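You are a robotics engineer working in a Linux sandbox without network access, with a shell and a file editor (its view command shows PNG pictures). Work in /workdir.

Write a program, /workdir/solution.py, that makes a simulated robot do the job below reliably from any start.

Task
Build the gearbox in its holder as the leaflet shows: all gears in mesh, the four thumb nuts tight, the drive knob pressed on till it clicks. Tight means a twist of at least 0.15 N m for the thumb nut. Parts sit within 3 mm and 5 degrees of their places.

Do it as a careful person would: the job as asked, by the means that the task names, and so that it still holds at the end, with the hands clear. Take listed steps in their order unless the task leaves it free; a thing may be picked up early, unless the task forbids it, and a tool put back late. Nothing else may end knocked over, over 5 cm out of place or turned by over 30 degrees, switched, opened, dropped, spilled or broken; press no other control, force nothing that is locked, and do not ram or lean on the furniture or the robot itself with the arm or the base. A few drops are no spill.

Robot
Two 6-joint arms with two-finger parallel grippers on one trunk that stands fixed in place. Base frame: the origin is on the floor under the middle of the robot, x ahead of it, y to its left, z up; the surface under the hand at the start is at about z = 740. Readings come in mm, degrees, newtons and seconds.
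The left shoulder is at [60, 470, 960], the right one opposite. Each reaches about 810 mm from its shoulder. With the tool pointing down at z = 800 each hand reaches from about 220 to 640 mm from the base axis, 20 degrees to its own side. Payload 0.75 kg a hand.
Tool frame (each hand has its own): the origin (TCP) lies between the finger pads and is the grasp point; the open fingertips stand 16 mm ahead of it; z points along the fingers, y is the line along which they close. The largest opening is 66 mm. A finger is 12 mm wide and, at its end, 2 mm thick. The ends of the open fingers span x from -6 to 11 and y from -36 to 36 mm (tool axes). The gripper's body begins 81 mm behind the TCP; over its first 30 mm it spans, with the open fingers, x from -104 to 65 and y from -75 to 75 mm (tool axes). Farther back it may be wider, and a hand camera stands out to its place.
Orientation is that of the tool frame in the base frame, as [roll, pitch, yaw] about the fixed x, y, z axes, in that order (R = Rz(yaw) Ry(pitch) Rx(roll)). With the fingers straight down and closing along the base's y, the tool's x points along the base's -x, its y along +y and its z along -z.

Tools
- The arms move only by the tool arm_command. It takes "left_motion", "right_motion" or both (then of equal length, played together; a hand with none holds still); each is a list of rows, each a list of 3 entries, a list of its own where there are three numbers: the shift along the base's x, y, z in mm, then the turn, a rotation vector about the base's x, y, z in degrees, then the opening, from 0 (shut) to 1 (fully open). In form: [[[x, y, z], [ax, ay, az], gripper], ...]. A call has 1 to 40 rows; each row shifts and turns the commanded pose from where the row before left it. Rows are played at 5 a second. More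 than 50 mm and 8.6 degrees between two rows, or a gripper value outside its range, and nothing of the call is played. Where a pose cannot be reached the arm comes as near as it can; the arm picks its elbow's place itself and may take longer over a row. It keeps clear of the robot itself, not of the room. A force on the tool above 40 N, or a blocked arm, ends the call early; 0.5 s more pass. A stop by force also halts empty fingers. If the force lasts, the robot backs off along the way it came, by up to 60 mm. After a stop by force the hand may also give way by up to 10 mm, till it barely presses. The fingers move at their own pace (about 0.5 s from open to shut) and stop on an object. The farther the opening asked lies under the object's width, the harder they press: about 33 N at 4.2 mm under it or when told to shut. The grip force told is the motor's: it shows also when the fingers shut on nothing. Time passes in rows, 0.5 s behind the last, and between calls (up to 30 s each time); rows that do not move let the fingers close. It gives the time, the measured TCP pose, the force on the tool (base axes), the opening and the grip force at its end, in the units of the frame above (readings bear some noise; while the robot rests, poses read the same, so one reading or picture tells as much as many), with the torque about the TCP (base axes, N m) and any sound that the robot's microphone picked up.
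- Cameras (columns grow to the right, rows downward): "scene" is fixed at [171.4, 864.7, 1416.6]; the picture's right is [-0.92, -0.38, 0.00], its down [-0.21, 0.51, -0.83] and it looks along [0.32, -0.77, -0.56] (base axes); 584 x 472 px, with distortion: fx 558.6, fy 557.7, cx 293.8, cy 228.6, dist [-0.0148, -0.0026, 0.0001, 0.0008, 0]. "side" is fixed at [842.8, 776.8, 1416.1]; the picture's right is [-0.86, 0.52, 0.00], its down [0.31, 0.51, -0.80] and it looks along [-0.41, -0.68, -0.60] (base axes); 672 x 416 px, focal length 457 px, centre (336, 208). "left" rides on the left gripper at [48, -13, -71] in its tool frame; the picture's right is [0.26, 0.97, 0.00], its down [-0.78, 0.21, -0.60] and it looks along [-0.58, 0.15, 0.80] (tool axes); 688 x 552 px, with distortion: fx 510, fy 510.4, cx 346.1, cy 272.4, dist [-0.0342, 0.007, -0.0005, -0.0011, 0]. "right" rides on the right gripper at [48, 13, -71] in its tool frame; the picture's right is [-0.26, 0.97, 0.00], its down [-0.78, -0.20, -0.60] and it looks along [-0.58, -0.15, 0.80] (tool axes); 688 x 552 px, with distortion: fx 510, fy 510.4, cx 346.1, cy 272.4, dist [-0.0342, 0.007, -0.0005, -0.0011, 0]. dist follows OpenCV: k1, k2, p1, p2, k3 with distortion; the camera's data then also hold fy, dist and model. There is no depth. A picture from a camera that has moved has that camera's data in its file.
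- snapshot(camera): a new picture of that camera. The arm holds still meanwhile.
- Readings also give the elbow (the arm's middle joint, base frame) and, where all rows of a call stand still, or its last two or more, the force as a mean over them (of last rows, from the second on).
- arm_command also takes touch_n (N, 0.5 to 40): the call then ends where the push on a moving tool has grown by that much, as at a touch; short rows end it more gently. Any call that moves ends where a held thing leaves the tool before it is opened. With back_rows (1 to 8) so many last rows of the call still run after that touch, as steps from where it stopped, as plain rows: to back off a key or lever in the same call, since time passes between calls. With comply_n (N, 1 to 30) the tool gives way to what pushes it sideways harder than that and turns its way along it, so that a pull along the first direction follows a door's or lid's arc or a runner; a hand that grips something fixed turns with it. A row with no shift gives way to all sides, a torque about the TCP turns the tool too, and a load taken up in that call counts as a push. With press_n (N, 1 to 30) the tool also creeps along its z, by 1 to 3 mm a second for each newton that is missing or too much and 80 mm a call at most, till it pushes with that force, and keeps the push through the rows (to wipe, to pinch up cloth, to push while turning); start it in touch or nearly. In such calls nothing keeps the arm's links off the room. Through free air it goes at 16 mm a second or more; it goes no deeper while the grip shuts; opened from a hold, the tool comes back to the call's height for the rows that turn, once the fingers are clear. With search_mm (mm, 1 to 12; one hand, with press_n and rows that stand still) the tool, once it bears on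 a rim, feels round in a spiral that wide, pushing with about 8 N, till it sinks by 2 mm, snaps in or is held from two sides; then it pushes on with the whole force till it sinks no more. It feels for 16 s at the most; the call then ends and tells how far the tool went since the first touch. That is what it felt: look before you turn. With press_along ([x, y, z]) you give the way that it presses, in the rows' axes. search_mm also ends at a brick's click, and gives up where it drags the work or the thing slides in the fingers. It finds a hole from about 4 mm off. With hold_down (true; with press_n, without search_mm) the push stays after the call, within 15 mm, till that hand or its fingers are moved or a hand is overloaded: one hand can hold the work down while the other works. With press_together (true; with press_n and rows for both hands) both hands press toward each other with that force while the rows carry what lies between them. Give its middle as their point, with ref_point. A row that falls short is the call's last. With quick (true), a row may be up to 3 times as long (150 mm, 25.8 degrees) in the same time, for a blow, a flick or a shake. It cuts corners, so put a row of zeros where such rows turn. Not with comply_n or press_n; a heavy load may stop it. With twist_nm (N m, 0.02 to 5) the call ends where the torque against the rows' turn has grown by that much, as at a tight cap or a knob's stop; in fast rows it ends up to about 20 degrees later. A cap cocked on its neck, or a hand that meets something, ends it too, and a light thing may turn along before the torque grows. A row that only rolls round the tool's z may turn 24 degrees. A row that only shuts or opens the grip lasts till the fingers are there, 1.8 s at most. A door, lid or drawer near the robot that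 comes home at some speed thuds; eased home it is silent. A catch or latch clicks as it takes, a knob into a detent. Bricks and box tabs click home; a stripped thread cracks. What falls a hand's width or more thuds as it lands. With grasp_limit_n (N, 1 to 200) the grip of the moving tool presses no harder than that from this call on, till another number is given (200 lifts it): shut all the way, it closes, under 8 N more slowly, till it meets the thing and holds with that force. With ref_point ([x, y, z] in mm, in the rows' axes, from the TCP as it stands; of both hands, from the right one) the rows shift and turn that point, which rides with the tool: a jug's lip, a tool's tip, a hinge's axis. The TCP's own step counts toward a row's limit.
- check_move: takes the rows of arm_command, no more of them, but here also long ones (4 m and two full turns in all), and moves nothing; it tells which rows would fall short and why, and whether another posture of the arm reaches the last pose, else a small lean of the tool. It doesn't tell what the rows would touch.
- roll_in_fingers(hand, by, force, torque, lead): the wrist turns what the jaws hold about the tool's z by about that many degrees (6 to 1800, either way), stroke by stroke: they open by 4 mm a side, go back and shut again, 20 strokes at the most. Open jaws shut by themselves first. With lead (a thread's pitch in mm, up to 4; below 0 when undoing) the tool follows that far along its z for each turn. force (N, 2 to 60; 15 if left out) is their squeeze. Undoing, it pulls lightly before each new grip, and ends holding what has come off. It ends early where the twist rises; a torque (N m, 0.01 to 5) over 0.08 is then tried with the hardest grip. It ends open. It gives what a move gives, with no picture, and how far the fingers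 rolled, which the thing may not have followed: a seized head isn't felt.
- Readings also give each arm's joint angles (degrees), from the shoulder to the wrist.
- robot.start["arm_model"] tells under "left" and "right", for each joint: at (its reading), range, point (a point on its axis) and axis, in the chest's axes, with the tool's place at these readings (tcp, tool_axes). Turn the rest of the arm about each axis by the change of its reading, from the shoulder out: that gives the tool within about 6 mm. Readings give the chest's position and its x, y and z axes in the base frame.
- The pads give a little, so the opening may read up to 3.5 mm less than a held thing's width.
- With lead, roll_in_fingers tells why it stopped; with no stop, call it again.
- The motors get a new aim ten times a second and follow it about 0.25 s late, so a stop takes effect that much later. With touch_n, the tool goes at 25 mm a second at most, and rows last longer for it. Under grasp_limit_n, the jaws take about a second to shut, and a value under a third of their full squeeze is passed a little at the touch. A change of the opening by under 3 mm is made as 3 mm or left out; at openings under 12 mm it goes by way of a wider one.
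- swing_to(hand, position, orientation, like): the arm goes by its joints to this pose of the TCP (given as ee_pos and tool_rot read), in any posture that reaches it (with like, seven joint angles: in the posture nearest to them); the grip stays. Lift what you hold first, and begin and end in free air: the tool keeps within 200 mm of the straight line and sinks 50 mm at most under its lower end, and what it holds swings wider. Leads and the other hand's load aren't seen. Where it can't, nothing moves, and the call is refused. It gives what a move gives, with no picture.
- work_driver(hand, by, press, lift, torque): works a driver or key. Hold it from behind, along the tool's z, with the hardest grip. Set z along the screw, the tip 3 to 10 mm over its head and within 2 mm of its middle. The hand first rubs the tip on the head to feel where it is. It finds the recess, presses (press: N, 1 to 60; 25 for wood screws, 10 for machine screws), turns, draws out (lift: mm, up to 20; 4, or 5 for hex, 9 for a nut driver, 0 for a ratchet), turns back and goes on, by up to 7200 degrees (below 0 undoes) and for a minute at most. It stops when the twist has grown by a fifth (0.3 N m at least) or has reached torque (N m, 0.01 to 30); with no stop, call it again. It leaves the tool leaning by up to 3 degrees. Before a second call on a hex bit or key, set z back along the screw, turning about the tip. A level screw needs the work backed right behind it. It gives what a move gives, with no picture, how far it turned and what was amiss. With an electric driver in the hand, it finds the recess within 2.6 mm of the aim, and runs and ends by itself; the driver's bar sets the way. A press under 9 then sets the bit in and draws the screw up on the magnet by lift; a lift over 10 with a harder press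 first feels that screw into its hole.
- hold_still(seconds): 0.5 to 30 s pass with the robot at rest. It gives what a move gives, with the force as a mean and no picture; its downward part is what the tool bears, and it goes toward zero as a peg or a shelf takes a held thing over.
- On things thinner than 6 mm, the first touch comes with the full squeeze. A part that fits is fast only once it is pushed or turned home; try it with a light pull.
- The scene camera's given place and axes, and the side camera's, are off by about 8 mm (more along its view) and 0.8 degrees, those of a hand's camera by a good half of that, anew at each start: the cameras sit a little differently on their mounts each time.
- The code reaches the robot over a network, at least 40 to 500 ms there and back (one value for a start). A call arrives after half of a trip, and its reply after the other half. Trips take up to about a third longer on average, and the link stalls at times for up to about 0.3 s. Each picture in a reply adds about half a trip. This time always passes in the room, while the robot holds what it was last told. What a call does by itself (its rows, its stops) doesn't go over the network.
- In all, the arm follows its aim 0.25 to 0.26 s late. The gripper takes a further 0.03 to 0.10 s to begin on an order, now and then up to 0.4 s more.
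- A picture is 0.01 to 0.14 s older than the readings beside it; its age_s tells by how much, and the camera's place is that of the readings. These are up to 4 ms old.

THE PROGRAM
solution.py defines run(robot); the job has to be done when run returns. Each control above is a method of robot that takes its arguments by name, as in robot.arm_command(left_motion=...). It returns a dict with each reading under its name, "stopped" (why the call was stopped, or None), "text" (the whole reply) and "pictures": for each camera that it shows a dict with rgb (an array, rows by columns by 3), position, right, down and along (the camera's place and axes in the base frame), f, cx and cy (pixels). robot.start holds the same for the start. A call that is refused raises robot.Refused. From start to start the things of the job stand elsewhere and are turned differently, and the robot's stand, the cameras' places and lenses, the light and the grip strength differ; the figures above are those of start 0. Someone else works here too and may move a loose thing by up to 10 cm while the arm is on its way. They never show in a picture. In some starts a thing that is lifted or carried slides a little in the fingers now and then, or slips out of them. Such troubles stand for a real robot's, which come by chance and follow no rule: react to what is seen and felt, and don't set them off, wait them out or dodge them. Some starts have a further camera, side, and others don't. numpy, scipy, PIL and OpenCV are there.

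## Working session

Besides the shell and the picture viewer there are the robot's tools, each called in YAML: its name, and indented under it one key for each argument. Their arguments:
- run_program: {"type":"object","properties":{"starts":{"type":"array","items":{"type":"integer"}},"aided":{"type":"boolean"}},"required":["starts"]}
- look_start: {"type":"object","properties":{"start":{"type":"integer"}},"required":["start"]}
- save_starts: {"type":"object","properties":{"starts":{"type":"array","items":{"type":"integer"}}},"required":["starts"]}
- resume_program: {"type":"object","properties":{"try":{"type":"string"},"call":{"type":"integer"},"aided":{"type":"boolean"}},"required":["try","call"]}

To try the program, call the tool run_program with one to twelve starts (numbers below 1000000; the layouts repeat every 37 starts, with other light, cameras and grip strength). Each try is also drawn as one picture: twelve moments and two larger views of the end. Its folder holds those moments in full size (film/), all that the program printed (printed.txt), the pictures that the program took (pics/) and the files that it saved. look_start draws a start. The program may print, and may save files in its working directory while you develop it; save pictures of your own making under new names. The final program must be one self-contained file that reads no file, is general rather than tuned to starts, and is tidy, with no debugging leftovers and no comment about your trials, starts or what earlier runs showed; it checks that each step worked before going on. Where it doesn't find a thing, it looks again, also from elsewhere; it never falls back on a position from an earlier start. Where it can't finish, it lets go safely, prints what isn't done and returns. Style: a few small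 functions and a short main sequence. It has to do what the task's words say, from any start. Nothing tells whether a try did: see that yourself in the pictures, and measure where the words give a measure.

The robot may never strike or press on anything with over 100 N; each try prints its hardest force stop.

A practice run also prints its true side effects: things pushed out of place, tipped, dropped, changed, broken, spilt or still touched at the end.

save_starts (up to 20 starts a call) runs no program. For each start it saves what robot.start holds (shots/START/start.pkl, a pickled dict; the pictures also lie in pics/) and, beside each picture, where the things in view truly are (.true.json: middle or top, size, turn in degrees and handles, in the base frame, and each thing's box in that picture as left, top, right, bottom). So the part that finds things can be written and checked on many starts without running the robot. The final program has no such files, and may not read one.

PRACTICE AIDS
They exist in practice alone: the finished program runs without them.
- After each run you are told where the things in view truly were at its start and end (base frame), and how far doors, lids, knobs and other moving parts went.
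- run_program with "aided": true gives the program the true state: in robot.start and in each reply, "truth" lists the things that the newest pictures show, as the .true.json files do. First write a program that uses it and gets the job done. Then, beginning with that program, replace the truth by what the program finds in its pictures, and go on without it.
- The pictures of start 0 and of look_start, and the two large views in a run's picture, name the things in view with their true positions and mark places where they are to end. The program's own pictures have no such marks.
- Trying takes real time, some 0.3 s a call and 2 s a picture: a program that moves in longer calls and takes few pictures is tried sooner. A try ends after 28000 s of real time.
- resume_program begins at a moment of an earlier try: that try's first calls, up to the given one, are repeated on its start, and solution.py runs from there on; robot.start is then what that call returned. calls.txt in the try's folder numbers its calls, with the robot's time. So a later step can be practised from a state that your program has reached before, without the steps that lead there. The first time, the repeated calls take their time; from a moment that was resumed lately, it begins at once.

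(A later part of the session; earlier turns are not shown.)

```bash
cd /workdir/dev; cat cell.py plan.py
```

```text
from arm import *
from parts import *

ERROR_SPREAD = np.array([1.5, 1, 1, 4, 3, 3, 4, 4, 4, 0.3, 0.3, 0.3, 8, 5, 3, 0.35, 0.35])
STANDING = (10, 10, 1.0, 0.2, 0.2, 10)
WOOD = (24, 42, 0.35, 0.75, 0.3, 9)
SWEEP = ((15, 260, -30), (12, 440, -10), (-8, 440, -10), (-15, 260, -30), (-28, 440, -10),
         (-42, 270, -30), (-48, 440, -12), (-66, 400, -22), (-68, 270, -30))
HOLDER_VIEWS = ((0, 0, 0, 280), (-15, 0, 0, 260), (0, -30, 0, 240), (15, 0, -30, 220), (30, -30, 0, 230),
                (32, 0, 0, 200), (30, 30, 0, 230), (15, 0, 30, 220), (0, 30, 0, 240), (0, 0, 60, 320), (0, 0, -60, 320))
PLATFORM = (185 - 1e5, 0, 1e5, 833)


class Unfinished(Exception):
    pass


class View(Picture):
    """A hand camera's picture, with the posture in which it was taken."""

    def __init__(self, arm):
        super().__init__(arm.look())
        self.arm, self.q = arm, arm.q
        self.fingers, self.hsv = (fingers_shape(arm.width), inv(arm.mount)), None
        hidden = np.zeros(self.rgb.shape[:2], np.uint8)
        for side in (-1, 1):
            corners = finger_corners(arm.width, side)
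            corners[12:] = (corners[8:12] + corners[12:]) / 2
            cv2.fillConvexPoly(hidden, cv2.convexHull(self.project(apply(inv(arm.mount), corners)).astype(np.int32)), 1)
        self.clear = cv2.dilate(hidden, np.ones((9, 9))) == 0

    @property
    def camera(self):
        return self.arm.pose_at(self.q) @ self.arm.mount

    def on_level(self, uv, z):
        """Where the rays through these pixels meet the level z."""
        C = self.camera
        rays = self.rays(uv) @ C[:3, :3].T
        return C[:3, 3] + rays * (z - C[2, 3]) / np.minimum(rays[:, 2:], -0.05)

    def mask(self, colour):
        """The pixels of this colour, leaving out the hand's own fingers."""
        if self.hsv is None:
            self.hsv = cv2.cvtColor(self.smooth / 255, cv2.COLOR_RGB2HSV)
            self.hsv[..., 0] = (self.hsv[..., 0] + 30) % 360 - 30
            wood = cv2.inRange(self.hsv, (24, 0.35, 0.15), (42, 0.68, 1)) > 0
            self.hsv[..., 2] /= np.percentile(self.hsv[wood, 2], 60) if wood.any() else 0.6
        return (cv2.inRange(self.hsv, colour[0::2], colour[1::2]) > 0) & self.clear

    def match(self, shape, guesses, reach, spread, others=()):
        """Best fit near these poses (base frame): the pose, the share of edge matched, and the share in view."""
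        C = inv(self.camera)
        others = [self.fingers] + [(other, C @ T) for other, T in others]
        starts = self.search(shape, [C @ T for T in guesses], reach, others)[:3]
        fits = [self.fit(shape, T, spread, others, (5, 3, 2, 2), prior=C @ self.settle(inv(C) @ T, guesses[0])) for _, T in starts]
        if not fits:
            return guesses[0], 0.0, 0.0
        T, share, _ = max(fits, key=lambda fit: fit[1])
        eye = inv(T)[:3, 3]
        return inv(C) @ T, share, len(self.outline(shape, T, others)[0]) / (~shape.hides(shape.samples(eye)[0], eye)).sum()

    def settle(self, T, like):
        """T moved along its line of sight to the height of the other pose, and tilted as that is."""
        eye = self.camera[:3, 3]
        place = eye + (T[:3, 3] - eye) * (like[2, 3] - eye[2]) / (T[2, 3] - eye[2])
        return frame(place, (like @ turn(z=yaw_of(inv(like) @ T)))[:3, :3])

    def spot(self, part, known=()):
        """Share of matched edge and pose of each such part that stands on the table here, away from the known places."""
        found, wood = [], self.mask(WOOD)
        mask = cv2.morphologyEx(self.mask(part.colour).astype(np.uint8), cv2.MORPH_CLOSE, np.ones((3, 3)))
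        for pixels in blobs(cv2.morphologyEx(mask, cv2.MORPH_OPEN, np.ones((2, 2)))):
            points = self.on_level(pixels, part.foot + 0.7 * part.posts[0, 3] * (part is not SUN) + 10 * (part is SUN))
            (x, y), radius = cv2.minEnclosingCircle(points[:, :2].astype(np.float32))
            if not 0.6 * part.radius < radius < 1.25 * part.radius + 12 or not within_reach(x, y) or \
                    any(np.hypot(x - T[0, 3], y - T[1, 3]) < part.radius for T in known):
                continue
            around = Shape()
            around.circle(max(part.radius, 26 * (part is BEARING)) + 18, TABLE, x, y)
            uv = self.project(apply(inv(self.camera), around.points)).astype(int).clip(0, self.size - 1)
            if wood[uv[:, 1], uv[:, 0]].mean() < 0.3:
                continue
            guesses = [shift(x, y, part.foot) @ turn(z=a) for a in part.yaws(max(part.period / 18, 5))]
            T, share, seen = self.match(part.shape, guesses, 8 + part.radius / 3, STANDING)
            if share > 0.6 and seen > 0.7 and abs(T[2, 3] - part.foot) < 5:
                found.append((share * seen, upright(T)))
        return found


def within_reach(x, y):
    return x > 150 and np.hypot(x - 60, abs(y) - 470) < 800


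def blobs(mask, least=30):
    count, labels, stats, _ = cv2.connectedComponentsWithStats(mask.astype(np.uint8))
    return [np.argwhere(labels == k)[:, ::-1] for k in range(1, count) if stats[k, cv2.CC_STAT_AREA] >= least]


class Thing:
    """A part as last seen: on the table, or built in."""

    def __init__(self, part, pose):
        self.part, self.pose, self.built = part, pose, False


class Cell:
    """The two arms and what is known of the table."""

    def __init__(self, robot):
        self.arms = [Arm(robot, 'left'), Arm(robot, 'right')]
        self.holder, self.sightings, self.things, self.stand, self.busy = None, [], [], None, None

    def park(self, arm):
        arm.move(shift(z=max(0, 960 - arm.pose[2, 3])) @ arm.pose, shift(*arm.shoulder[:2], 1010) @ shift(270) @ leaning(0, 0))

    def use(self, arm):
        """Get the other arm out of this one's way."""
        for other in self.arms:
            if other is not arm and other.name == self.busy:
                self.park(other)
        self.busy = arm.name

    def sweep(self, arm, swing=0):
        """Pictures of this arm's half of the table."""
        views, side = [], np.sign(arm.shoulder[1])
        for bearing, reach, lean in SWEEP:
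            arm.move(shift(*arm.shoulder[:2], 1010) @ turn(z=side * bearing + swing) @ shift(reach) @ leaning(0, lean), opening=66)
            views.append(View(arm))
        self.park(arm)
        return views

    def spot_holder(self, views):
        """The holder's pose as the best of these pictures shows it, or None."""
        best, pose = 170, None
        for view in views:
            red, blue = view.smooth[..., 0], view.smooth[..., 2]
            white = ((blue > 0.7 * red) & (blue > 1.6 * np.median(blue))).astype(np.uint8)
            for pixels in blobs(cv2.morphologyEx(white, cv2.MORPH_OPEN, np.ones((13, 13))), 2000):
                (x, y), size, yaw = cv2.minAreaRect(view.on_level(pixels[::7], PLATE)[:, :2].astype(np.float32))
                if 75 < min(size) and max(size) < 135:
                    guesses = [inv(view.camera) @ shift(x, y, PLATE + z) @ turn(z=yaw + a + b)
                               for z in (-20, 0, 20) for a in (0, 90) for b in (-5, 0, 5)]
                    T, share = self.fit_holder(view, guesses, 30)[:2]
                    merit = share ** 2 * len(view.outline(HOLDER, T, [view.fingers])[0])
                    if merit > best:
                        best, pose = merit, upright(view.camera @ T)
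        return pose

    def fit_holder(self, view, guesses, reach):
        fits = [view.fit(HOLDER, T, (20, 20, 20, 5, 5, 5), [view.fingers], (10, 8, 6, 4, 3, 2, 2))
                for _, T in view.search(HOLDER, guesses, reach, [view.fingers])[:3]]
        return max(fits, key=lambda fit: fit[1], default=(np.eye(4), 0.0, None))

    def view_pose(self, arm, point, lean, swing, roll, distance, floor):
        """Tool pose from which the camera looks at the point, as near as the arm gets."""
        R = leaning(arm.bearing(point) + swing, lean) @ turn(z=roll)
        T = shift(*(point - apply(R @ arm.mount, (0, 0, distance)))) @ R
        T[2, 3] = max(T[2, 3], floor)
        for _ in range(60):
            if solve_joints(inv(arm.foot) @ T)[1] > 585:
                T[:2, 3] -= 0.01 * (T[:2, 3] - arm.shoulder[:2])
        return T

    def calibrate(self, arm):
        """Look at the holder from many sides, and learn the arm's errors from what is seen."""
        seen = 0
        for lean, swing, roll, distance in HOLDER_VIEWS:
            arm.move(self.view_pose(arm, apply(self.holder, (0, 0, 35)), lean, swing, roll, distance, PLATE + 145))
            view = View(arm)
            guesses = [inv(view.camera) @ self.holder @ shift(z=z) @ turn(z=a)
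                       for z in ((-20, -10, 0, 10, 20) if seen < 4 else (0,)) for a in ((-6, -3, 0, 3, 6) if seen < 4 else (0,))]
            T, share, info = self.fit_holder(view, guesses, 110 if seen < 4 else 30)
            if share > 0.62:
                seen += 1
                self.add_sighting(view, T, info)
                self.adjust()
        self.park(arm)
        return seen >= 7

    def add_sighting(self, view, T, info):
        spread = np.linalg.inv(info) + np.diag(np.square([0.15, 0.15, 0.15, 0.04, 0.04, 0.04]))
        self.sightings.append((view.arm, view.q, T, np.linalg.cholesky(np.linalg.inv(spread)).T))

    def adjust(self):
        """The arms' errors and the holder's place that agree best with all sightings."""
        def misses(x):
            self.holder = shift(x[0], x[1], PLATE) @ turn(z=x[2])
            for arm, errors in zip(self.arms, x[3:].reshape(2, -1)):
                arm.set_errors(errors)
            return np.array([W @ twist(inv(arm.pose_at(q) @ arm.mount @ T) @ self.holder) for arm, q, T, W in self.sightings])

        x = np.concatenate([self.holder[:2, 3], [yaw_of(self.holder)]] + [arm.errors for arm in self.arms])
        hold = np.diag(np.r_[0, 0, 0, np.tile(1 / ERROR_SPREAD ** 2, 2)])
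        for _ in range(2):
            miss = misses(x)
            J = np.stack([(misses(x + 1e-3 * e) - miss) / 1e-3 for e in np.eye(len(x))], 2)
            weight = np.ones(len(miss))
            for _ in range(8):
                step = -np.linalg.solve(np.einsum('n,nij,nik->jk', weight, J, J) + hold,
                                        np.einsum('n,nij,ni->j', weight, J, miss) + hold @ x)
                weight = 1 / (1 + ((miss + J @ step) ** 2).sum(1) / 25)
            x = x + step
        return misses(x)

    def note(self, views):
        """Add the parts that these pictures show and that are not known yet."""
        for part in PARTS:
            missing = part.count - sum(thing.part is part for thing in self.things)
            found = [find for view in views for find in view.spot(part, [thing.pose for thing in self.things])] if missing else []
            for merit, T in sorted(found, key=lambda find: -find[0]):
                if missing and merit > 0.68 and self.is_free(T[:2, 3], part.radius / 2):
                    self.things.append(Thing(part, T))
                    missing -= 1
        if self.stand is None:
            self.stand = next((thing.pose[:2, 3] for thing in self.things if thing.part is BEARING), None)
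        return len(self.things) == sum(part.count for part in PARTS)

    def is_free(self, place, radius):
        return np.abs(apply(inv(self.holder), (*place, PLATE))[:2]).max() > 50 + radius and \
            all(np.linalg.norm(place - thing.pose[:2, 3]) > radius + 0.8 * thing.part.radius for thing in self.things)

    def posts(self, but=None):
        """All that stands up from the table, as upright cylinders; of the gearbox only what is narrow."""
        posts = [(*apply(self.holder, (x, y, 0))[:2], 3, PLATE + STUD_TOP) for x, y in STUDS]
        posts += [(*apply(self.holder, (x, y, 0))[:2], 29, PLATE) for x in (-30, 30) for y in (-30, 30)] + [PLATFORM]
        if self.stand is not None and (but is None or but.part is not BEARING):
            posts += [(*self.stand, 35, TABLE + 6), (*self.stand, 7, TABLE + 23)]
        for thing in self.things:
            if thing is not but:
                posts += [post for post in thing.part.posts_at(thing.pose) if not thing.built or post[2] < 12 or post[3] > PLATE + 80]
        return np.array(posts)

    def around(self, thing, T):
        """Shapes and poses of what may hide part of a thing at this pose."""
        near = [(other.part.shape, other.pose) for other in self.things
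                if other is not thing and np.linalg.norm(other.pose[:2, 3] - T[:2, 3]) < 100]
        return near + [(HOLDER, self.holder)]

    def watch(self, arm, point, distance=190, swing=0):
        """A picture of the point from above, with the hand clear of everything."""
        self.use(arm)
        lean = np.clip((np.linalg.norm(point[:2] - arm.shoulder[:2]) - 640) / 4, 0, 25) - np.clip((330 - point[0]) / 3, 0, 30)
        T, posts = self.view_pose(arm, point, lean, swing, 0, distance, TABLE + 70), self.posts()
        while clearance(apply(T, hand_skin(66)), posts) < 18:
            T = self.view_pose(arm, point, lean, swing, 0, distance, T[2, 3] + 10)
        self.travel(arm, T, opening=66)
        return View(arm)

    def travel(self, arm, T, hang=20, **options):
        """Go up, over and down to the pose; hang is how far the fingers or their load reach below the tool."""
        high = PLATE + 112 + hang
        A = arm.pose
        if np.linalg.norm(A[:2, 3] - T[:2, 3]) < 3 and np.linalg.norm(gap(A, T)[3:]) < 5:
            return arm.move(T, **options)
        if A[2, 3] < high - 3:
            arm.move(shift(z=high - A[2, 3]) @ A, speed=25, rest=0)
        return arm.move(*[shift(z=high - T[2, 3]) @ T][:int(T[2, 3] < high - 3)], T, **options)
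from cell import *

LEANS = (0, 8, 15, 20, 25, 30, 35, 40, 45, 50)
STRETCH = 592


def rate(arm, T, hand, posts):
    """Merit of a tool pose: clear of the posts, well within reach, and with the wrist little twisted."""
    swing = abs(arm.swing(T))
    stretch = np.inf if swing > 145 else max(arm.stretch(T), arm.stretch(shift(z=max(0, PLATE + 135 - T[2, 3])) @ T))
    if stretch > STRETCH or apply(T, BODY_SKIN)[:, 2].min() < TABLE + 8:
        return -np.inf
    room = clearance(apply(T, hand), posts)
    return -np.inf if room < 1 else -24 / min(room, 14) - max(stretch - 570, 0) / 15 - (swing / 60) ** 2


def best_pose(arm, poses, hand, posts):
    return max(((rate(arm, T, hand, posts), T) for T in poses), key=lambda pair: pair[0])


def choose_grip(cell, arm, thing, goals):
    """Merit, tool pose for taking the thing, and the pose in which the thing is then set down."""
    part, posts = thing.part, cell.posts(thing)
    wide, narrow = (hand_skin(part.width, min(part.width + more, 66)) for more in (14, 7))
    own = part.posts[1:] if part is RING else part.posts[2:]
    best = (-np.inf, None, None)
    for lean in LEANS:
        cost = lean / 12 + max(lean - 35, 0) / 3
        for grip in part.grips(lean):
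            if -3.4 - cost < best[0] or part in (RING, OUTPUT, MIDDLE) and clearance(apply(grip, wide), own) < 3:
                continue
            take, pick = best_pose(arm, [thing.pose @ copy @ grip for copy in part.copies()], wide, posts)
            if take - 1.7 - cost > best[0]:
                put, place = best_pose(arm, [goal @ copy @ grip for goal in goals for copy in part.copies()], narrow, posts)
                if take + put - cost > best[0]:
                    best = (take + put - cost, pick, place @ inv(pick) @ thing.pose)
    return best


def free_places(cell, thing):
    """Places on the table with room round them, those first that both arms reach best."""
    others = np.array([(*other.pose[:2, 3], other.part.radius) for other in cell.things if other is not thing] +
                      [(*cell.stand, 35)] * (cell.stand is not None))
    places = []
    for x in range(310 + int(thing.part.radius), 620, 15):
        for y in range(-360, 361, 15):
            beside = np.maximum(np.abs(apply(inv(cell.holder), (x, y, PLATE))[:2]) - (65, 75), 0)
            room = min(np.linalg.norm(beside), (np.hypot(others[:, 0] - x, others[:, 1] - y) - others[:, 2]).min()) - thing.part.radius
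            if room > 12:
                places.append((np.hypot(x - 60, abs(y) + 470) - 3 * min(room, 40), x, y))
    return [shift(x, y, TABLE) for _, x, y in sorted(places)]


def choose_way(cell, things, goals):
    """Arm, thing and goals for the next pick: these goals if they can be reached well, else a place on the way."""
    merit, arm, thing = max(((choose_grip(cell, arm, thing, goals)[0], arm, thing) for thing in things for arm in cell.arms),
                            key=lambda way: way[0])
    best = (merit, arm, thing, goals)
    if merit > -16:
        return best[1:]
    for thing in things:
        for place in free_places(cell, thing)[:60:6]:
            stops = [place @ turn(z=a) for a in thing.part.yaws(15)]
            (first, _, stop), arm = max(((choose_grip(cell, arm, thing, stops), arm) for arm in cell.arms), key=lambda way: way[0][0])
            if first > -np.inf:
                now, thing.pose = thing.pose, stop
                second = max(choose_grip(cell, arm, thing, goals)[0] for arm in cell.arms)
                thing.pose = now
                if min(first, second) - 4 > best[0]:
                    best = (min(first, second) - 4, arm, thing, [stop])
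            if best[0] > -16:
                return best[1:]
    if best[0] == -np.inf:
        raise Unfinished(f'no way was found to take the {things[0].part.name} to its place')
    return best[1:]
```

```bash
cd /workdir/dev; cat job.py devlog.py exp14.py exp15.py
```

```text
from plan import *

IN_HAND = (2, 2, 2, 4, 4, 8)
SEATED = (0.5, 0.5, 5, 0.5, 0.5, 10)
SHAKES = ((1.5, 0, 0), (-1.5, 0, 0), (0, 1.5, 0), (0, -1.5, 0), (0, 0, 1.5), (0, 0, -1.5))
TWISTS = ((0, 0, 6), (0, 0, -6), (0, 0, 12), (0, 0, -12))


class Setback(Exception):
    pass


class Load:
    """A thing in a hand."""

    def __init__(self, cell, arm, thing):
        self.cell, self.arm, self.thing, self.part = cell, arm, thing, thing.part
        self.held = inv(arm.pose) @ thing.pose

    @property
    def pose(self):
        return self.arm.pose @ self.held

    def tool_for(self, T):
        return T @ inv(self.held)

    def height(self, goal):
        return self.pose[2, 3] - goal[2, 3]

    def feel(self):
        if self.arm.width < 0.6 * self.part.width:
            raise Setback('not in the fingers')

    def look(self):
        """See how the thing lies in the fingers now."""
        self.feel()
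        view = View(self.arm)
        T = inv(self.arm.mount) @ self.held
        others = [view.fingers] + [(shape, inv(view.camera) @ U) for shape, U in self.cell.around(self.thing, self.pose)]
        fits = [view.fit(self.part.shape, U, IN_HAND, others, (8, 6, 4, 3, 2, 2), prior=T)
                for U in [T] + [U for _, U in view.search(self.part.shape, [T], 20, others)]]
        T, share, _ = max(fits, key=lambda fit: fit[1])
        say('  in hand', twist(inv(self.held) @ self.arm.mount @ T), 'share %.2f' % share, 'width', self.arm.width)  # dev
        LOG[-1].update(tag='held', part=self.part.name, T=T)  # dev
        if share > 0.55:
            self.held = self.arm.mount @ T
        return share > 0.55

    def go(self, T, **options):
        self.arm.move(self.tool_for(T), **options)
        self.feel()

    def carry(self, T):
        self.cell.travel(self.arm, self.tool_for(T), hang=self.arm.pose[2, 3] - self.pose[2, 3])
        self.feel()

    def sink(self, goal, step=7):
        """One short step down toward the goal; gives how far the thing went."""
        before = self.height(goal)
        heights = np.linspace(before, max(before - step, -3), 4)[1:]
        self.arm.follow([self.arm.joints_for(self.tool_for(shift(z=z) @ goal)) for z in heights], free=False)
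        self.feel()
        say('   sink', twist(inv(goal) @ self.pose), self.arm.aim - self.arm.q, self.arm.reply[self.arm.name + '_contact_force'])  # dev
        return before - self.height(goal)

    def let_go(self):
        self.thing.pose = upright(self.pose)
        self.arm.grip(min(self.part.width + 7, 66))
        self.arm.move(shift(z=30) @ self.arm.pose, speed=12, rest=0)


def check_place(cell, view, thing, reach, spread=STANDING, shape=None, hiders=None):
    """Whether the picture shows the thing about where it is thought to be; if so its pose is brought up to date."""
    turns = (0, -8, 8) if thing.part.period else (0,)
    T, share, seen = view.match(shape or thing.part.shape, [thing.pose @ turn(z=a) for a in turns], reach, spread,
                                hiders or cell.around(thing, thing.pose))
    say('  place', thing.part.name, twist(inv(thing.pose) @ T), 'share %.2f seen %.2f' % (share, seen))  # dev
    LOG[-1].update(tag='place', part=thing.part.name, T=inv(view.camera) @ T)  # dev
    there = share > 0.6 and abs(T[2, 3] - thing.pose[2, 3]) < 3
    if there:
        thing.pose = upright(T)
    return there


def middle_of(thing):
    return apply(thing.pose, (0, 0, thing.part.height / 2))


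def take(cell, arm, thing, goals):
    """Pick a loose thing up in a grip that suits the goals; gives the load and the goal that it suits."""
    part = thing.part
    if not check_place(cell, cell.watch(arm, middle_of(thing)), thing, 20):
        raise Setback('not where it was')
    merit, pick, goal = choose_grip(cell, arm, thing, goals)
    if pick is None:
        raise Setback('no room to grip it')
    say('  grip', arm.name, 'merit %.1f lean %.0f swing %.0f' % (merit, 180 - tilt_of(pick), arm.swing(pick)))  # dev
    grip = inv(thing.pose) @ pick
    cell.travel(arm, shift(z=22) @ pick, opening=min(part.width + 14, 66))
    if not check_place(cell, View(arm), thing, 12):
        raise Setback('not where it was')
    pick = thing.pose @ grip
    arm.move(shift(z=5) @ pick, speed=8)
    arm.line_up(pick, PAD, 0, 1.0)
    arm.dip(arm.pose[2, 3] - pick[2, 3])
    say('  at pick', twist(inv(pick) @ arm.pose))  # dev
    arm.grip(0)
    load = Load(cell, arm, thing)
    say('  closed', twist(inv(pick) @ arm.pose), arm.width)  # dev
    arm.move(shift(z=30) @ arm.pose, speed=10)
    load.look()
    return load, goal


def lower(load, goal, tricks, near):
    """Feel the way down to the goal, shaking or twisting the load where it sticks."""
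    left = list(tricks)
    while load.height(goal) > near and left:
        if load.sink(goal) > 1:
            left = list(tricks)
        elif load.height(goal) < near + 1.5:
            break
        else:
            x, y, yaw = left.pop(0)
            aside = goal @ shift(x, y) @ turn(z=yaw)
            if load.arm.stretch(load.tool_for(aside)) < STRETCH + 8:
                load.sink(aside, 5)
    return load.height(goal) < near + 1.5


def insert(load, goal, entry, near=2):
    """Lower the load on to its goal; entry is the height above it at which the two first meet."""
    arm, part = load.arm, load.part
    load.carry(shift(z=entry + 14) @ goal)
    for attempt in range(4):
        load.look()
        load.go(shift(z=entry + 6) @ goal, speed=5)
        arm.line_up(load.tool_for(shift(z=entry) @ goal), load.held[:3, 3], 50 * (part in (RING, COVER)), 0.7)
        arm.dip(load.height(goal) - max(entry - 4, -1))
        say('   dip', twist(inv(goal) @ load.pose), arm.aim - arm.q)  # dev
        if lower(load, goal, TWISTS + SHAKES[:4] if part in (PLANET, SUN, MIDDLE) else SHAKES, near):
            return True
        load.go(shift(z=entry + 14) @ goal, speed=8)
    return False


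def fetch(cell, part, goals):
    """Get such a part into a hand that can bring it to one of the goals."""
    for _ in range(4):
        arm, thing, stops = choose_way(cell, [thing for thing in cell.things if thing.part is part and not thing.built], goals)
        load, goal = take(cell, arm, thing, stops)
        if stops is goals:
            return load, goal
        say('  relay to', goal[:3, 3])  # dev
        load.carry(shift(z=12) @ goal)
        lower(load, goal, SHAKES[:1], 0.5)
        load.let_go()
        thing.pose[2, 3] = TABLE


def fit(cell, part, goals, entry, near=2):
    load, goal = fetch(cell, part, goals)
    done = insert(load, goal, entry, near)
    say('  inserted', done, load.height(goal))  # dev
    load.let_go()
    thing = load.thing
    thing.built, thing.pose = True, goal
    view = cell.watch(load.arm, middle_of(thing))
    return thing, view


def planet_seats(cell, carrier):
    """Poses of planets on the carrier's pins, with their teeth in the ring's gaps."""
    seats = apply(inv(cell.holder) @ carrier.pose, np.c_[PINS, np.full(3, carrier.part.posts[0, 3])])
    return [cell.holder @ shift(x, y, z) @ turn(z=15 - 2 * np.degrees(np.arctan2(y, x))) for x, y, z in seats]


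def sun_seat(cell, carrier):
    """Pose of a gear in the middle of the carrier's planets, with its teeth in their gaps."""
    T = inv(cell.holder) @ carrier.pose
    return cell.holder @ shift(z=T[2, 3] + carrier.part.posts[0, 3]) @ turn(z=4 * yaw_of(T))


def planets(cell, carrier):
    built = []
    for k in range(3):
        thing, view = fit(cell, PLANET, planet_seats(cell, carrier)[k:k + 1], 19.5)
        built.append(thing)
        hiders = [(other.part.shape, other.pose) for other in cell.things if other.built and other.part is RING]
        check_place(cell, view, carrier, 6, SEATED, carrier_shape(carrier.part.posts[0, 3], k + 1), hiders + [(HOLDER, cell.holder)])
        for planet, seat in zip(built, planet_seats(cell, carrier)):
            planet.pose = seat
        check_place(cell, view, thing, 6, SEATED)
        mark(cell, 'planet %d' % sum(t.built and t.part is PLANET for t in cell.things))  # dev


def place(cell, part, goals, entry, near=2):
    thing, view = fit(cell, part, goals, entry, near)
    check_place(cell, view, thing, 10, SEATED)
    mark(cell, part.name + ' %d' % sum(t.built and t.part is part for t in cell.things))  # dev
    return thing


def survey(cell):
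    for arm in cell.arms:
        cell.park(arm)
    views = [view for arm in cell.arms for view in cell.sweep(arm)]
    cell.holder = cell.spot_holder(views)
    for arm in cell.arms:
        say(cell.calibrate(arm), len(cell.sightings), twist(cell.holder), arm.errors)
    say(np.linalg.norm(cell.adjust(), axis=1))
    say(cell.note(views), *[(t.part.name[:6], t.pose[:3, 3].round().astype(int).tolist()) for t in cell.things])
    mark(cell, 'survey')  # dev


def stack(cell):
    H = cell.holder
    output = place(cell, OUTPUT, [H @ shift(z=-8.6) @ turn(z=a) for a in range(0, 120, 15)], 8.6)
    place(cell, RING, [H], STUD_TOP)
    planets(cell, output)
    middle = place(cell, MIDDLE, [sun_seat(cell, output) @ turn(z=a) for a in range(0, 120, 30)], 12.1)
    place(cell, RING, [H @ shift(z=29.5)], STUD_TOP - 29.5)
    planets(cell, middle)
    place(cell, SUN, [sun_seat(cell, middle)], 12.1)
    place(cell, COVER, [H @ shift(z=59)], 39.6)
    place(cell, BEARING, [H @ shift(z=78)], 20.6, 4.5)
import pickle, time, os
LOG, TAG, CALLS, TRACE = [], [''], [0], []
_look = Arm.look
def _logged(self):
    d = _look(self)
    LOG.append(dict(tag=TAG[0], cam=self.name, pic=d, q=self.q.copy(), width=self.width, time=self.reply.get('time'), call=CALLS[0]))
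    return d
Arm.look = _logged
np.set_printoptions(suppress=True, precision=2, linewidth=170)
class Counted:
    def __init__(self, robot): self._r = robot
    def __getattr__(self, k):
        v = getattr(self._r, k)
        if k in ('start', 'Refused'): return v
        def call(*a, **kw):
            CALLS[0] += 1
            r = v(*a, **kw)
            if k != 'snapshot': TRACE.append((CALLS[0], k, kw, {a: b for a, b in r.items() if a not in ('pictures', 'truth')}))
            return r
        return call
def state(c):
    return pickle.dumps(dict(holder=c.holder, stand=c.stand, busy=c.busy, things=[(t.part.name, t.pose, t.built) for t in c.things], calls=CALLS[0],
        arms=[{k: v for k, v in a.__dict__.items() if k != 'robot'} for a in c.arms], extra=getattr(c, 'extra', None)))
MARKS = {}
def mark(c, name):
    MARKS[name] = state(c); print(f'== {name}: call {CALLS[0]} t {max(a.reply["time"] for a in c.arms):.0f}', flush=True)
    pickle.dump(MARKS, open('marks.pkl', 'wb'))
def restore(robot, run, name):
    s = pickle.loads(pickle.load(open(f'/workdir/runs/{run}/marks.pkl', 'rb'))[name])
    c = Cell.__new__(Cell); c.holder, c.stand, c.sightings, c.things, c.arms, c.extra = s['holder'], s['stand'], [], [], [], s['extra']
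    c.busy = s.get('busy')
    for n, T, b in s['things']:
        c.things.append(Thing(next(p for p in PARTS if p.name == n), T)); c.things[-1].built = b
    for d in s['arms']:
        a = Arm.__new__(Arm); a.__dict__.update(d); a.robot = robot; c.arms.append(a)
    CALLS[0] = s['calls']
    return c
def dump(c, **more):
    pickle.dump(dict(log=LOG, trace=TRACE, holder=c.holder, cal={a.name: a.errors for a in c.arms}, **more), open('log.pkl', 'wb'))
def say(*a): print(*a, flush=True)
def run(robot):
    robot=Counted(robot); c=Cell(robot)
    try:
        survey(c); stack(c)
    finally: dump(c)
def dither_test(robot):
    c=Cell(robot); rng=np.random.default_rng(0); R=[]
    for a,T in ((c.arms[1],shift(520,0,880)@leaning(45,30)),(c.arms[0],shift(450,170,880)@leaning(-38,0))):
        c.use(a); a.move(shift(z=60)@T)
        a.read(robot.swing_to(hand=a.name,position=T[:3,3].tolist(),orientation=Rotation.from_matrix(T[:3,:3]).as_euler('xyz',degrees=True).tolist()))
        q0=a.aim=a.joints_for(T); say(a.name,'swing',q0,'lead',a.aim-a.q,a.reply['time'])
        a.play([q0,q0]); say(' still',a.aim-a.q)
        for name,A,n,hold in (('p2',(0.7,0,1.4,1.3,1.3,1.2),6,2),('p1',(1.2,0,2.2,2.2,2.2,2.0),12,1),('p2s',(0.7,2.2,1.4,1.3,1.3,1.2),10,2),('p1small',(0.6,0,1.2,1.1,1.1,1.0),8,1)):
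            E=[]; t0=a.reply['time']
            for k in range(6):
                aim=q0+rng.uniform(-.7,.7,6)*(np.array(A)>0); s=(-1)**k
                a.play([aim+s*(-1)**i*np.array(A)*(1-i/n) for i in range(n) for _ in range(hold)]+[aim]); E.append(aim-a.q)
            E=np.array(E); say(name,'mean',E.mean(0),'std',E.std(0),'alt',(E[::2].mean(0)-E[1::2].mean(0))/2,'t %.1f'%((a.reply['time']-t0)/6))
        aim=a.aim.copy(); Q=[]
        for k in range(16):
            aim=aim+(0.2 if k<9 else -0.2)*np.array([.5,1.5,1,1,1,1]); a.play([aim]); say('  step',aim-q0,a.q-q0,a.reply[a.name+'_contact_force'],a.reply[a.name+'_moment'])
    return c

def stroke_plan(cell, thing, T):
    posts, hand, best = cell.posts(thing), hand_skin(22, 32), (0, None)
    for arm in cell.arms:
        for lean in (0, 15, 25, 35, 45, 55):
            heads = arm.bearing(T[:3, 3]) + np.arange(-120, 121, 8.)
            ok = [rate(arm, shift(*T[:3, 3]) @ turn(z=h) @ NUT.grips(lean)[0], hand, posts) > -14 for h in heads]
            run = 0
            for h, good in zip(heads, ok):
                run = run + 1 if good else 0
                if run - lean / 20 > best[0]: best = (run - lean / 20, arm, lean, h, h - 8 * (run - 1))
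    return best[1:]

def nut_test(robot):
    c=restore(robot,'017_start12','cover 1'); H=c.holder
    try:
        b,view=fit(c,BEARING,[H@shift(z=86)],13.5,1.5); b.pose=H@shift(z=79); check_place(c,view,b,10,SEATED); mark(c,'bearing')
        S=H@shift(*STUDS[1],STUD_TOP)
        load,goal=fetch(c,NUT,[S@shift(z=-4)]); arm=load.arm
        load.carry(shift(z=18)@goal); load.look(); load.go(shift(z=10)@goal,speed=5)
        arm.line_up(load.tool_for(shift(z=4)@goal),load.held[:3,3],0,0.7); arm.dip(load.height(goal)-1)
        for k in range(2): load.sink(shift(z=-6)@goal,6)
        load.look(); say('nut foot over stud top',load.height(S)); mark(c,'nut on')
        load.let_go(); n=load.thing; n.built=True
        check_place(c,c.watch(arm,middle_of(n)),n,10,SEATED); say('free',twist(inv(S)@n.pose)); mark(c,'nut free')
        arm,lean,h0,h1=stroke_plan(c,n,n.pose); say(arm.name,lean,h0,h1); c.use(arm)
        for rnd in range(4):
            G=lambda h: shift(S[0,3],S[1,3],n.pose[2,3])@turn(z=h)@NUT.grips(lean)[0]
            if rnd==0: c.travel(arm,shift(z=20)@G(h0),opening=32); arm.move(G(h0),speed=6)
            hs=np.linspace(h0,h1,int(abs(h1-h0)/8)+1)
            for k in range(3):
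                say('  before',twist(inv(G(h0))@arm.pose))
                arm.play([arm.aim],0,grasp_limit_n=15)
                arm.follow([arm.joints_for(shift(z=-2)@G(h)) for h in hs[1:]],free=False)
                r=arm.reply; M=np.array(r[arm.name+'_moment'])
                say('  turned',twist(inv(G(h1))@arm.pose),'w',arm.width,r[arm.name+'_grip_force'],r[arm.name+'_contact_force'],M,'tz %.2f'%(M@arm.pose[:3,2]),'t',r['time'],r['stopped'],r['text'][-150:] if 'ound' in r['text'] else '')
                arm.play([arm.aim],32)
                arm.follow([arm.joints_for(G(h)) for h in hs[::-1][1:]])
            check_place(c,View(arm),n,10,SEATED); say('round',rnd,twist(inv(S)@n.pose)); mark(c,'round %d'%rnd)
    finally: dump(c)

def run(robot):
    robot=Counted(robot)
    if robot.start['time']>100: nut_test(robot)
    else: dump(dither_test(robot))
```

```bash
cd /workdir; ls; ls runs; cat dev/tools.py dev/v8.py dev/h7.py dev/p2.py dev/t2.py; cat runs/019_start12/printed.txt | cut -c1-220 | tail -70; nproc; free -g
```

```text
__pycache__
dev
exp1.py
exp2.py
exp3.py
holders.py
lib0.py
pics
runs
shots
show.py
solution.py
start0
003_start6
004_start6
005_start6
006_start12
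006_start27
006_start4
007_start12
007_start4
008_start4
009_start12
010_start12
011_start0
011_start21
011_start6
012_start12
013_start12
013_start4
014_start12
014_start6
015_start12
016_start12
017_start12
017_start27
017_start6
018_start6
019_start12
from vis import *
import pickle
from scipy.optimize import least_squares
def campose(p):
    R=np.array([p['right'],p['down'],p['along']]).T
    U,_,V=np.linalg.svd(R); return frame(p['position'],U@V)
def toolpose(rd,h): return frame(rd[h+'_ee_pos'],Rotation.from_euler('xyz',rd[h+'_tool_rot'],degrees=True).as_matrix())
def draw(pic,items,scale=2,crop=True,pad=25,others=(),flip=True,gain=1.3):
    im=cv2.resize(np.clip(pic.rgb*float(gain),0,255).astype(np.uint8),None,fx=scale,fy=scale,interpolation=cv2.INTER_CUBIC); A=[]
    for k,(sh,T) in enumerate(items):
        _,P,uv,n=pic.outline(sh,T,[it for j,it in enumerate(items) if j!=k]+list(others))
        if not len(uv): continue
        off,st=pic.find_edges(uv,n,2); A.append(uv)
        for (u,v),o,s in zip(uv,off,st):
            cv2.circle(im,(int(((u+.5)*scale-.5)*16),int(((v+.5)*scale-.5)*16)),14,(0,255,0) if abs(o)<1 and s>2.5 else (255,0,255),-1,cv2.LINE_AA,4)
    if crop and A:
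        A=np.vstack(A); a=np.maximum(A.min(0)-pad,0)*scale; b=(A.max(0)+pad)*scale
        im=im[int(a[1]):int(b[1]),int(a[0]):int(b[0])]
    return np.ascontiguousarray(im[::-1,::-1] if flip else im)
def montage(ims,name,cols=3,cell=(520,420),labels=None):
    rows=(len(ims)+cols-1)//cols; W=np.zeros((rows*cell[1],cols*cell[0],3),np.uint8)
    for i,im in enumerate(ims):
        s=min(cell[0]/im.shape[1],cell[1]/im.shape[0]); im=cv2.resize(im,None,fx=s,fy=s,interpolation=cv2.INTER_AREA if s<1 else cv2.INTER_CUBIC)[:cell[1],:cell[0]].copy()
        if labels: cv2.putText(im,str(labels[i]),(3,16),0,.5,(255,255,255),1,cv2.LINE_AA)
        W[(i//cols)*cell[1]:(i//cols)*cell[1]+im.shape[0],(i%cols)*cell[0]:(i%cols)*cell[0]+im.shape[1]]=im
    cv2.imwrite('/workdir/pics/'+name+'.png',W[...,::-1])
def fitshape(make,par,free,views,reaches=(4,3,2,2),spread=(20,20,20,5,5,5),verbose=True):
    """views: list of [pic,T,others]; Gauss-Newton over shape parameters and poses"""
    par=dict(par)
    for reach in reaches:
        sh=make(**par); S=[make(**{**par,k:par[k]+.01}) for k in free]; n=len(free)
        H=np.eye(n)/4.; b=np.zeros(n); keep=[]
        for v in views:
            pic,T,oth=v
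            T,share,_=pic.fit(sh,T,spread,oth,(reach,)); v[1]=T
            idx,P,uv,nr=pic.outline(sh,T,oth)
            if len(idx)<12: continue
            off,st=pic.find_edges(uv,nr,reach); w=np.clip((st-1.5)/5,0,1)/(1+(off/(.25*reach+.1))**2)
            eye=inv(T)[:3,3]
            Js=np.array([((pic.project(apply(T,s.samples(eye)[0][idx]))-uv)*nr).sum(1)/.01 for s in S]).T
            Jp=np.array([((pic.project(apply(T@untwist(e*.01),P))-uv)*nr).sum(1)/.01 for e in np.eye(6)]).T
            A=Jp.T@(Jp*w[:,None])+np.diag(1/np.square(spread)); B=Jp.T@(Js*w[:,None]); r=Jp.T@(w*off)
            H+=Js.T@(Js*w[:,None])-B.T@np.linalg.solve(A,B); b+=Js.T@(w*off)-B.T@np.linalg.solve(A,r); keep.append((v,A,B,r,share))
        d=np.linalg.solve(H,b)
        for k,x in zip(free,d): par[k]+=x
        for v,A,B,r,_ in keep: v[1]=v[1]@untwist(np.linalg.solve(A,r-B@d))
    if verbose: print({k:f'{par[k]:.2f}±{s:.2f}' for k,s in zip(free,np.sqrt(np.diag(np.linalg.inv(H))))},'share',np.round([k[4] for k in keep],2) if len(keep)<16 else np.round(np.percentile([k[4] for k in keep],[0,25,50,100]),2))
    return par

def load(run):
    """cell with the run's calibration and a View for each logged picture"""
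    import cell as C
    D=pickle.load(open(f'/workdir/runs/{run}/log.pkl','rb'))
    class Rb: start=pickle.load(open('/workdir/shots/0/start.pkl','rb'))
    c=C.Cell(Rb); c.holder=D['holder']; A={a.name:a for a in c.arms}
    for h,e in D['cal'].items(): A[h].set_errors(np.r_[e[0],e[1],np.zeros(5)] if len(e)==2 else e)
    if run in('011_start0','011_start21'):
        x=pickle.load(open('k5.pkl','rb'))[run[-1]=='1']; A['left'].set_errors(x[4:21]); A['right'].set_errors(x[22:39]); c.holder=shift(*x[:3])@turn(z=x[3])
    V=[]
    for l in D['log']:
        a=A[l['cam']]; a.q=l['q']; a.width=l['width']; a.look=lambda l=l:l['pic']
        v=C.View(a); v.tag=l['tag']; v.log=l; V.append(v)
    return c,V,D
np.set_printoptions(suppress=True,precision=2,linewidth=170)
def show(v,gain=1.3): return np.clip(v.rgb[::-1,::-1]*gain,0,255).astype(np.uint8)
from tools import *
from cell import *
import sys
c,V,D=load(sys.argv[1]); P={p.name:p for p in PARTS}
sel=eval(sys.argv[2]) if len(sys.argv)>2 else range(len(V))
ims=[];lab=[]
for i in sel:
    v=V[i]
    if 'T' in v.log:
        im=draw(v,[(P[v.log['part']].shape,v.log['T'])],3,pad=int(sys.argv[3]) if len(sys.argv)>3 else 70,others=[v.fingers])
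    else: im=show(v)
    ims.append(im); lab.append(f"{i} {v.tag} c{v.log['call']}")
n=len(ims); cols=1 if n==1 else 2 if n<=4 else 3 if n<=9 else 4
montage(ims,'a',cols,(1400//cols,1120//cols) if n>1 else (900,720),lab)
from tools import *
from cell import *
import sys,time
for run in sys.argv[1:]:
  c,V,D=load(run); P={p.name:p for p in PARTS}
  for i,v in enumerate(V):
    if v.tag=='held' and v.log['part'] in('ring gear',):
        p=P[v.log['part']]; held=v.arm.mount@v.log['T']; A=upright(inv(held)@shift(*PAD)@turn(y=-180)); t=time.time()
        G=[v.log['T']@A@turn(y=a,z=b)@inv(A) for a,b in ((0,0),(0,3),(0,-3),(0,6),(0,-6),(4,0),(-4,0),(10,0),(-10,0))]
        G+=[U for _,U in v.search(p.shape,G,20,[v.fingers])[:3]]
        F=[v.fit(p.shape,U,(3,1,3,2,10,6),[v.fingers],(10,8,6,4,3,2,2),prior=v.log['T'],about=A) for U in G]
        T,share,_=max(F,key=lambda f:f[1]); H=v.arm.mount@T; pad=apply(inv(H),PAD)
        print(i,'%.2f'%share,twist(inv(A)@inv(v.log['T'])@T@A),'pad r %.2f z %.1f ang %.1f head %.1f'%(np.hypot(*pad[:2]),pad[2],np.degrees(np.arctan2(pad[1],pad[0])),heading_of(inv(H))),np.array([f[1] for f in F]),'%.1fs'%(time.time()-t))
from tools import *
from plan import *
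import time,json,glob,sys
class Rb: start=pickle.load(open('/workdir/shots/0/start.pkl','rb'))
N={p.name:p for p in PARTS}; N['gearbox cover']=COVER
def layout(s):
    T={}
    for f in glob.glob(f'/workdir/shots/{s}/pics/*.true.json'):
        d=json.load(open(f))
        for t in (d if isinstance(d,list) else d.get('things',[])): T[(t['name'],tuple(t['centre']))]=t
    return list(T.values())
if __name__=='__main__':
  for t in layout(0)[:2]: print(t)
  print({t['name'] for s in range(37) for t in layout(s)})
import sys; sys.argv=['x']
exec(open('../solution.py').read())
c=restore(None,'017_start12','cover 1'); H=c.holder
import time
for p,g in ((BEARING,H@shift(z=86)),(NUT,H@shift(*STUDS[1],80))):
    t=time.time(); w=choose_way(c,[x for x in c.things if x.part is p],[g]); print(w[0].name,w[1].pose[:3,3],w[2][0][:3,3],choose_grip(c,w[0],w[1],w[2])[0],time.time()-t)
for s in STUDS:
    r=stroke_plan(c,None,H@shift(*s,76)); print(r[0].name,r[1:],np.linalg.norm(apply(H,(*s,0))[:2]-r[0].shoulder[:2]))
   sink [-1.22 -0.66  8.48 -0.4   0.36  0.15] [ 0.24  1.53  0.48 -0.03 -0.09  0.11] [8.3, -7.6, 8.6]
   sink [ 0.08 -0.53  8.57 -0.42  0.4   0.14] [-0.18  1.95  0.11 -0.19 -0.1   0.31] [1.1, 0.4, 6.1]
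   sink [ 0.7   0.34  8.87 -0.13  0.27  0.25] [-0.2   1.84  0.   -0.07 -0.18  0.37] [-3.8, 3.3, 4.2]
   sink [-1.66 -1.88  8.16 -0.66  0.87 -0.07] [ 0.1   1.79  0.15  0.07  0.53 -0.04] [5.2, -4.3, 11.3]
   sink [-1.26 -2.01  8.16 -0.45  0.69  0.12] [-0.27  1.54  0.41  0.23  0.24 -0.17] [8.3, -5.3, 10.9]
   sink [-2.31 -1.32  8.27 -0.51  0.75  0.12] [-0.15  1.66  0.58  0.2   0.03  0.27] [4.5, -2.4, 8.5]
   sink [-1.34 -1.09  8.24 -0.47  0.77 -0.1 ] [ 0.1   1.73  0.03  0.34  0.5  -0.09] [6.8, -6.9, 11.4]
   sink [-1.33 -1.97  8.05 -0.46  0.8   0.01] [-0.3   1.72  0.42  0.35  0.15 -0.34] [4.6, -3.8, 10.0]
   sink [-0.97 -1.62  8.24 -0.52  0.55  0.36] [-0.18  1.62  0.31 -0.05  0.21  0.25] [5.3, -4.2, 8.6]
   sink [-1.74 -2.1   8.03 -0.43  0.99  0.17] [0.01 1.73 0.38 0.28 0.3  0.06] [4.8, -4.4, 11.5]
   sink [-1.04 -0.19  8.49 -0.21  0.53 -0.07] [-0.02  1.66  0.33  0.17 -0.08 -0.02] [-1.1, 1.9, 6.8]
  inserted False 25.65148824253947
  place ball bearing [-2.95  0.59 -0.41 -0.07 -0.   -0.07] share 0.41 seen 0.57
== bearing: call 661 t 950
  place thumb nut [-0.29  0.01  0.21  0.03  0.02 -0.  ] share 0.96 seen 1.00
  grip left merit -4.8 lean 0 swing -2
  place thumb nut [ 0.16 -0.7  -0.25  0.01  0.03  0.18] share 0.91 seen 1.00
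   line [ 5.48 -0.09] [-0.74 -0.54 -0.2 ] h 1.8 [ 0.14  1.07 -0.7   0.17 -0.1  -0.03]
   line [ 0.08 -0.19] [-0.24 -0.2  -0.2 ] h 5.9 [ 0.13  0.88 -0.8   0.15 -0.01 -0.02]
  at pick [-3.62  0.53 -3.23 -0.02 -0.55 -0.18]
  closed [-2.91  0.51 -3.04 -0.01 -0.32 -0.09] 20.4
  in hand [ 0.04  1.02 -0.49  1.57  0.    0.06] share 0.76 width 20.4
  in hand [ 0.07  0.03 -0.14  0.44 -0.35  0.19] share 0.78 width 20.4
   line [2.87 0.91] [-0.63 -0.64 -0.25] h 2.6 [ 0.3   0.9   0.13 -0.23 -0.23  0.45]
   line [ 0.6  -0.23] [ 0.08  0.05 -0.25] h -2.0 [ 0.21  0.79 -0.11 -0.06  0.08  0.19]
   sink [-0.31 -0.42  7.32 -0.47 -0.15  0.24] [ 0.17  1.87  0.09  0.23 -0.09  0.35] [-0.1, -0.2, 16.5]
   sink [-0.31 -0.43  7.31 -0.45 -0.13  0.24] [ 0.17  1.85  0.17  0.23 -0.18  0.35] [0.4, -1.2, 16.7]
  in hand [-0.12  0.6   0.26  2.11  0.41 -0.05] share 0.82 width 20.4
nut foot over stud top -2.428411159402799
== nut on: call 682 t 976
  place thumb nut [-0.26 -0.13  0.18  0.14  0.08 -2.43] share 0.87 seen 1.00
free [-0.61 -0.21 -2.25  0.    0.   17.83]
== nut free: call 688 t 982
left 0 82.52576281421354 -157.47423718578648
  before [-0.91  2.09  6.8  -0.54 -1.1  -0.05]
  turned [ 0.76  0.05  4.47  3.5  -0.61 -0.14] w 20.7 12.8 [11.7, -9.5, -0.3] [ 0.14  0.15 -0.01] tz 0.01 t 998.1 None 
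  before [-0.42 -0.24  2.16 -0.09 -0.4   0.05]
  turned [ 1.74 -0.75  2.74  3.53 -0.41 -0.26] w 0.0 0.1 [6.8, -4.8, -1.1] [0.01 0.09 0.03] tz -0.03 t 1014.5 None 
  before [-0.57  0.99  0.99 -0.38 -0.27 -0.06]
  turned [ 1.29 -0.18  2.22  3.7  -0.28 -0.33] w 0.0 0.0 [12.0, -8.5, -0.6] [0.08 0.18 0.01] tz -0.00 t 1031.0 None 
  place thumb nut [ 2.08 -1.3   1.3   0.02 -0.08 -0.55] share 0.17 seen 1.00
round 0 [-0.61 -0.21 -2.25  0.    0.   17.83]
== round 0: call 703 t 1039
  before [ 0.16  0.04  0.29  0.1  -0.23 -0.2 ]
  turned [ 1.09  0.09  1.42  3.56 -0.18 -0.06] w 0.0 13.6 [12.2, -8.9, -0.4] [0.06 0.16 0.02] tz -0.01 t 1048.0 None 
  before [-0.39  0.26 -1.21 -0.4  -0.25  0.27]
  turned [ 2.09 -0.48  2.37  3.81  0.12 -0.27] w 0.4 0.0 [10.9, -10.0, -0.5] [0.16 0.11 0.04] tz -0.04 t 1064.6 None 
  before [ 0.69 -0.26  0.02  0.09  0.22 -0.14]
  turned [ 1.7  -1.62  1.4   3.73 -0.05 -0.13] w 0.0 26.1 [7.9, -6.0, -2.5] [0.   0.1  0.04] tz -0.03 t 1081.2 None 
  place thumb nut [ 2.2  -0.56  1.12 -0.05  0.01 -0.45] share 0.19 seen 1.00
round 1 [-0.61 -0.21 -2.25  0.    0.   17.83]
== round 1: call 716 t 1089
  before [-0.19  0.25 -1.18 -0.1  -0.01 -0.04]
  turned [ 0.37 -2.06  2.01  3.74 -0.21 -0.1 ] w 0.0 25.4 [0.2, 0.0, -3.2] [-0.15 -0.14  0.05] tz -0.05 t 1097.8 None 
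  before [-0.88  0.14  0.4  -0.07 -0.08  0.16]
  turned [ 1.07 -2.23  0.42  3.63 -0.28 -0.22] w 0.0 26.4 [-1.3, 1.4, -3.1] [-0.15 -0.14  0.  ] tz -0.00 t 1114.3 None 
  before [-0.55  0.4  -0.19 -0.16  0.01 -0.01]
  turned [ 0.66 -0.43  1.51  3.64 -0.22 -0.05] w 0.0 0.2 [8.9, -6.7, -1.5] [0.12 0.07 0.02] tz -0.02 t 1130.7 None 
  place thumb nut [ 2.3  -1.06  0.91 -0.1  -0.03 -0.38] share 0.18 seen 1.00
round 2 [-0.61 -0.21 -2.25  0.    0.   17.83]
== round 2: call 729 t 1138
  before [-0.09 -0.2  -0.67 -0.16 -0.05 -0.05]
  turned [ 1.19 -0.64  1.01  3.64 -0.11 -0.46] w 0.0 0.0 [11.8, -8.8, -1.4] [0.16 0.11 0.03] tz -0.03 t 1147.5 None 
  before [-0.69  0.85 -0.26 -0.12  0.23 -0.3 ]
  turned [ 1.59  0.17  1.53  3.52 -0.29 -0.06] w 0.0 25.4 [9.0, -8.9, -0.9] [-0.02  0.    0.02] tz -0.02 t 1164.0 None 
  before [-0.56  0.29 -0.78 -0.16  0.01 -0.22]
  turned [ 1.93 -0.66  1.52  3.53 -0.19  0.13] w 0.0 0.0 [8.5, -6.6, -1.6] [ 0.05 -0.05 -0.01] tz 0.01 t 1180.7 None 
  place thumb nut [ 2.34 -0.4  -0.14 -0.05 -0.04  0.3 ] share 0.12 seen 1.00
round 3 [-0.61 -0.21 -2.25  0.    0.   17.83]
== round 3: call 742 t 1188
2
               total        used        free      shared  buff/cache   available
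Mem:               3           0           3           0           0           3
Swap:              0           0           0
```

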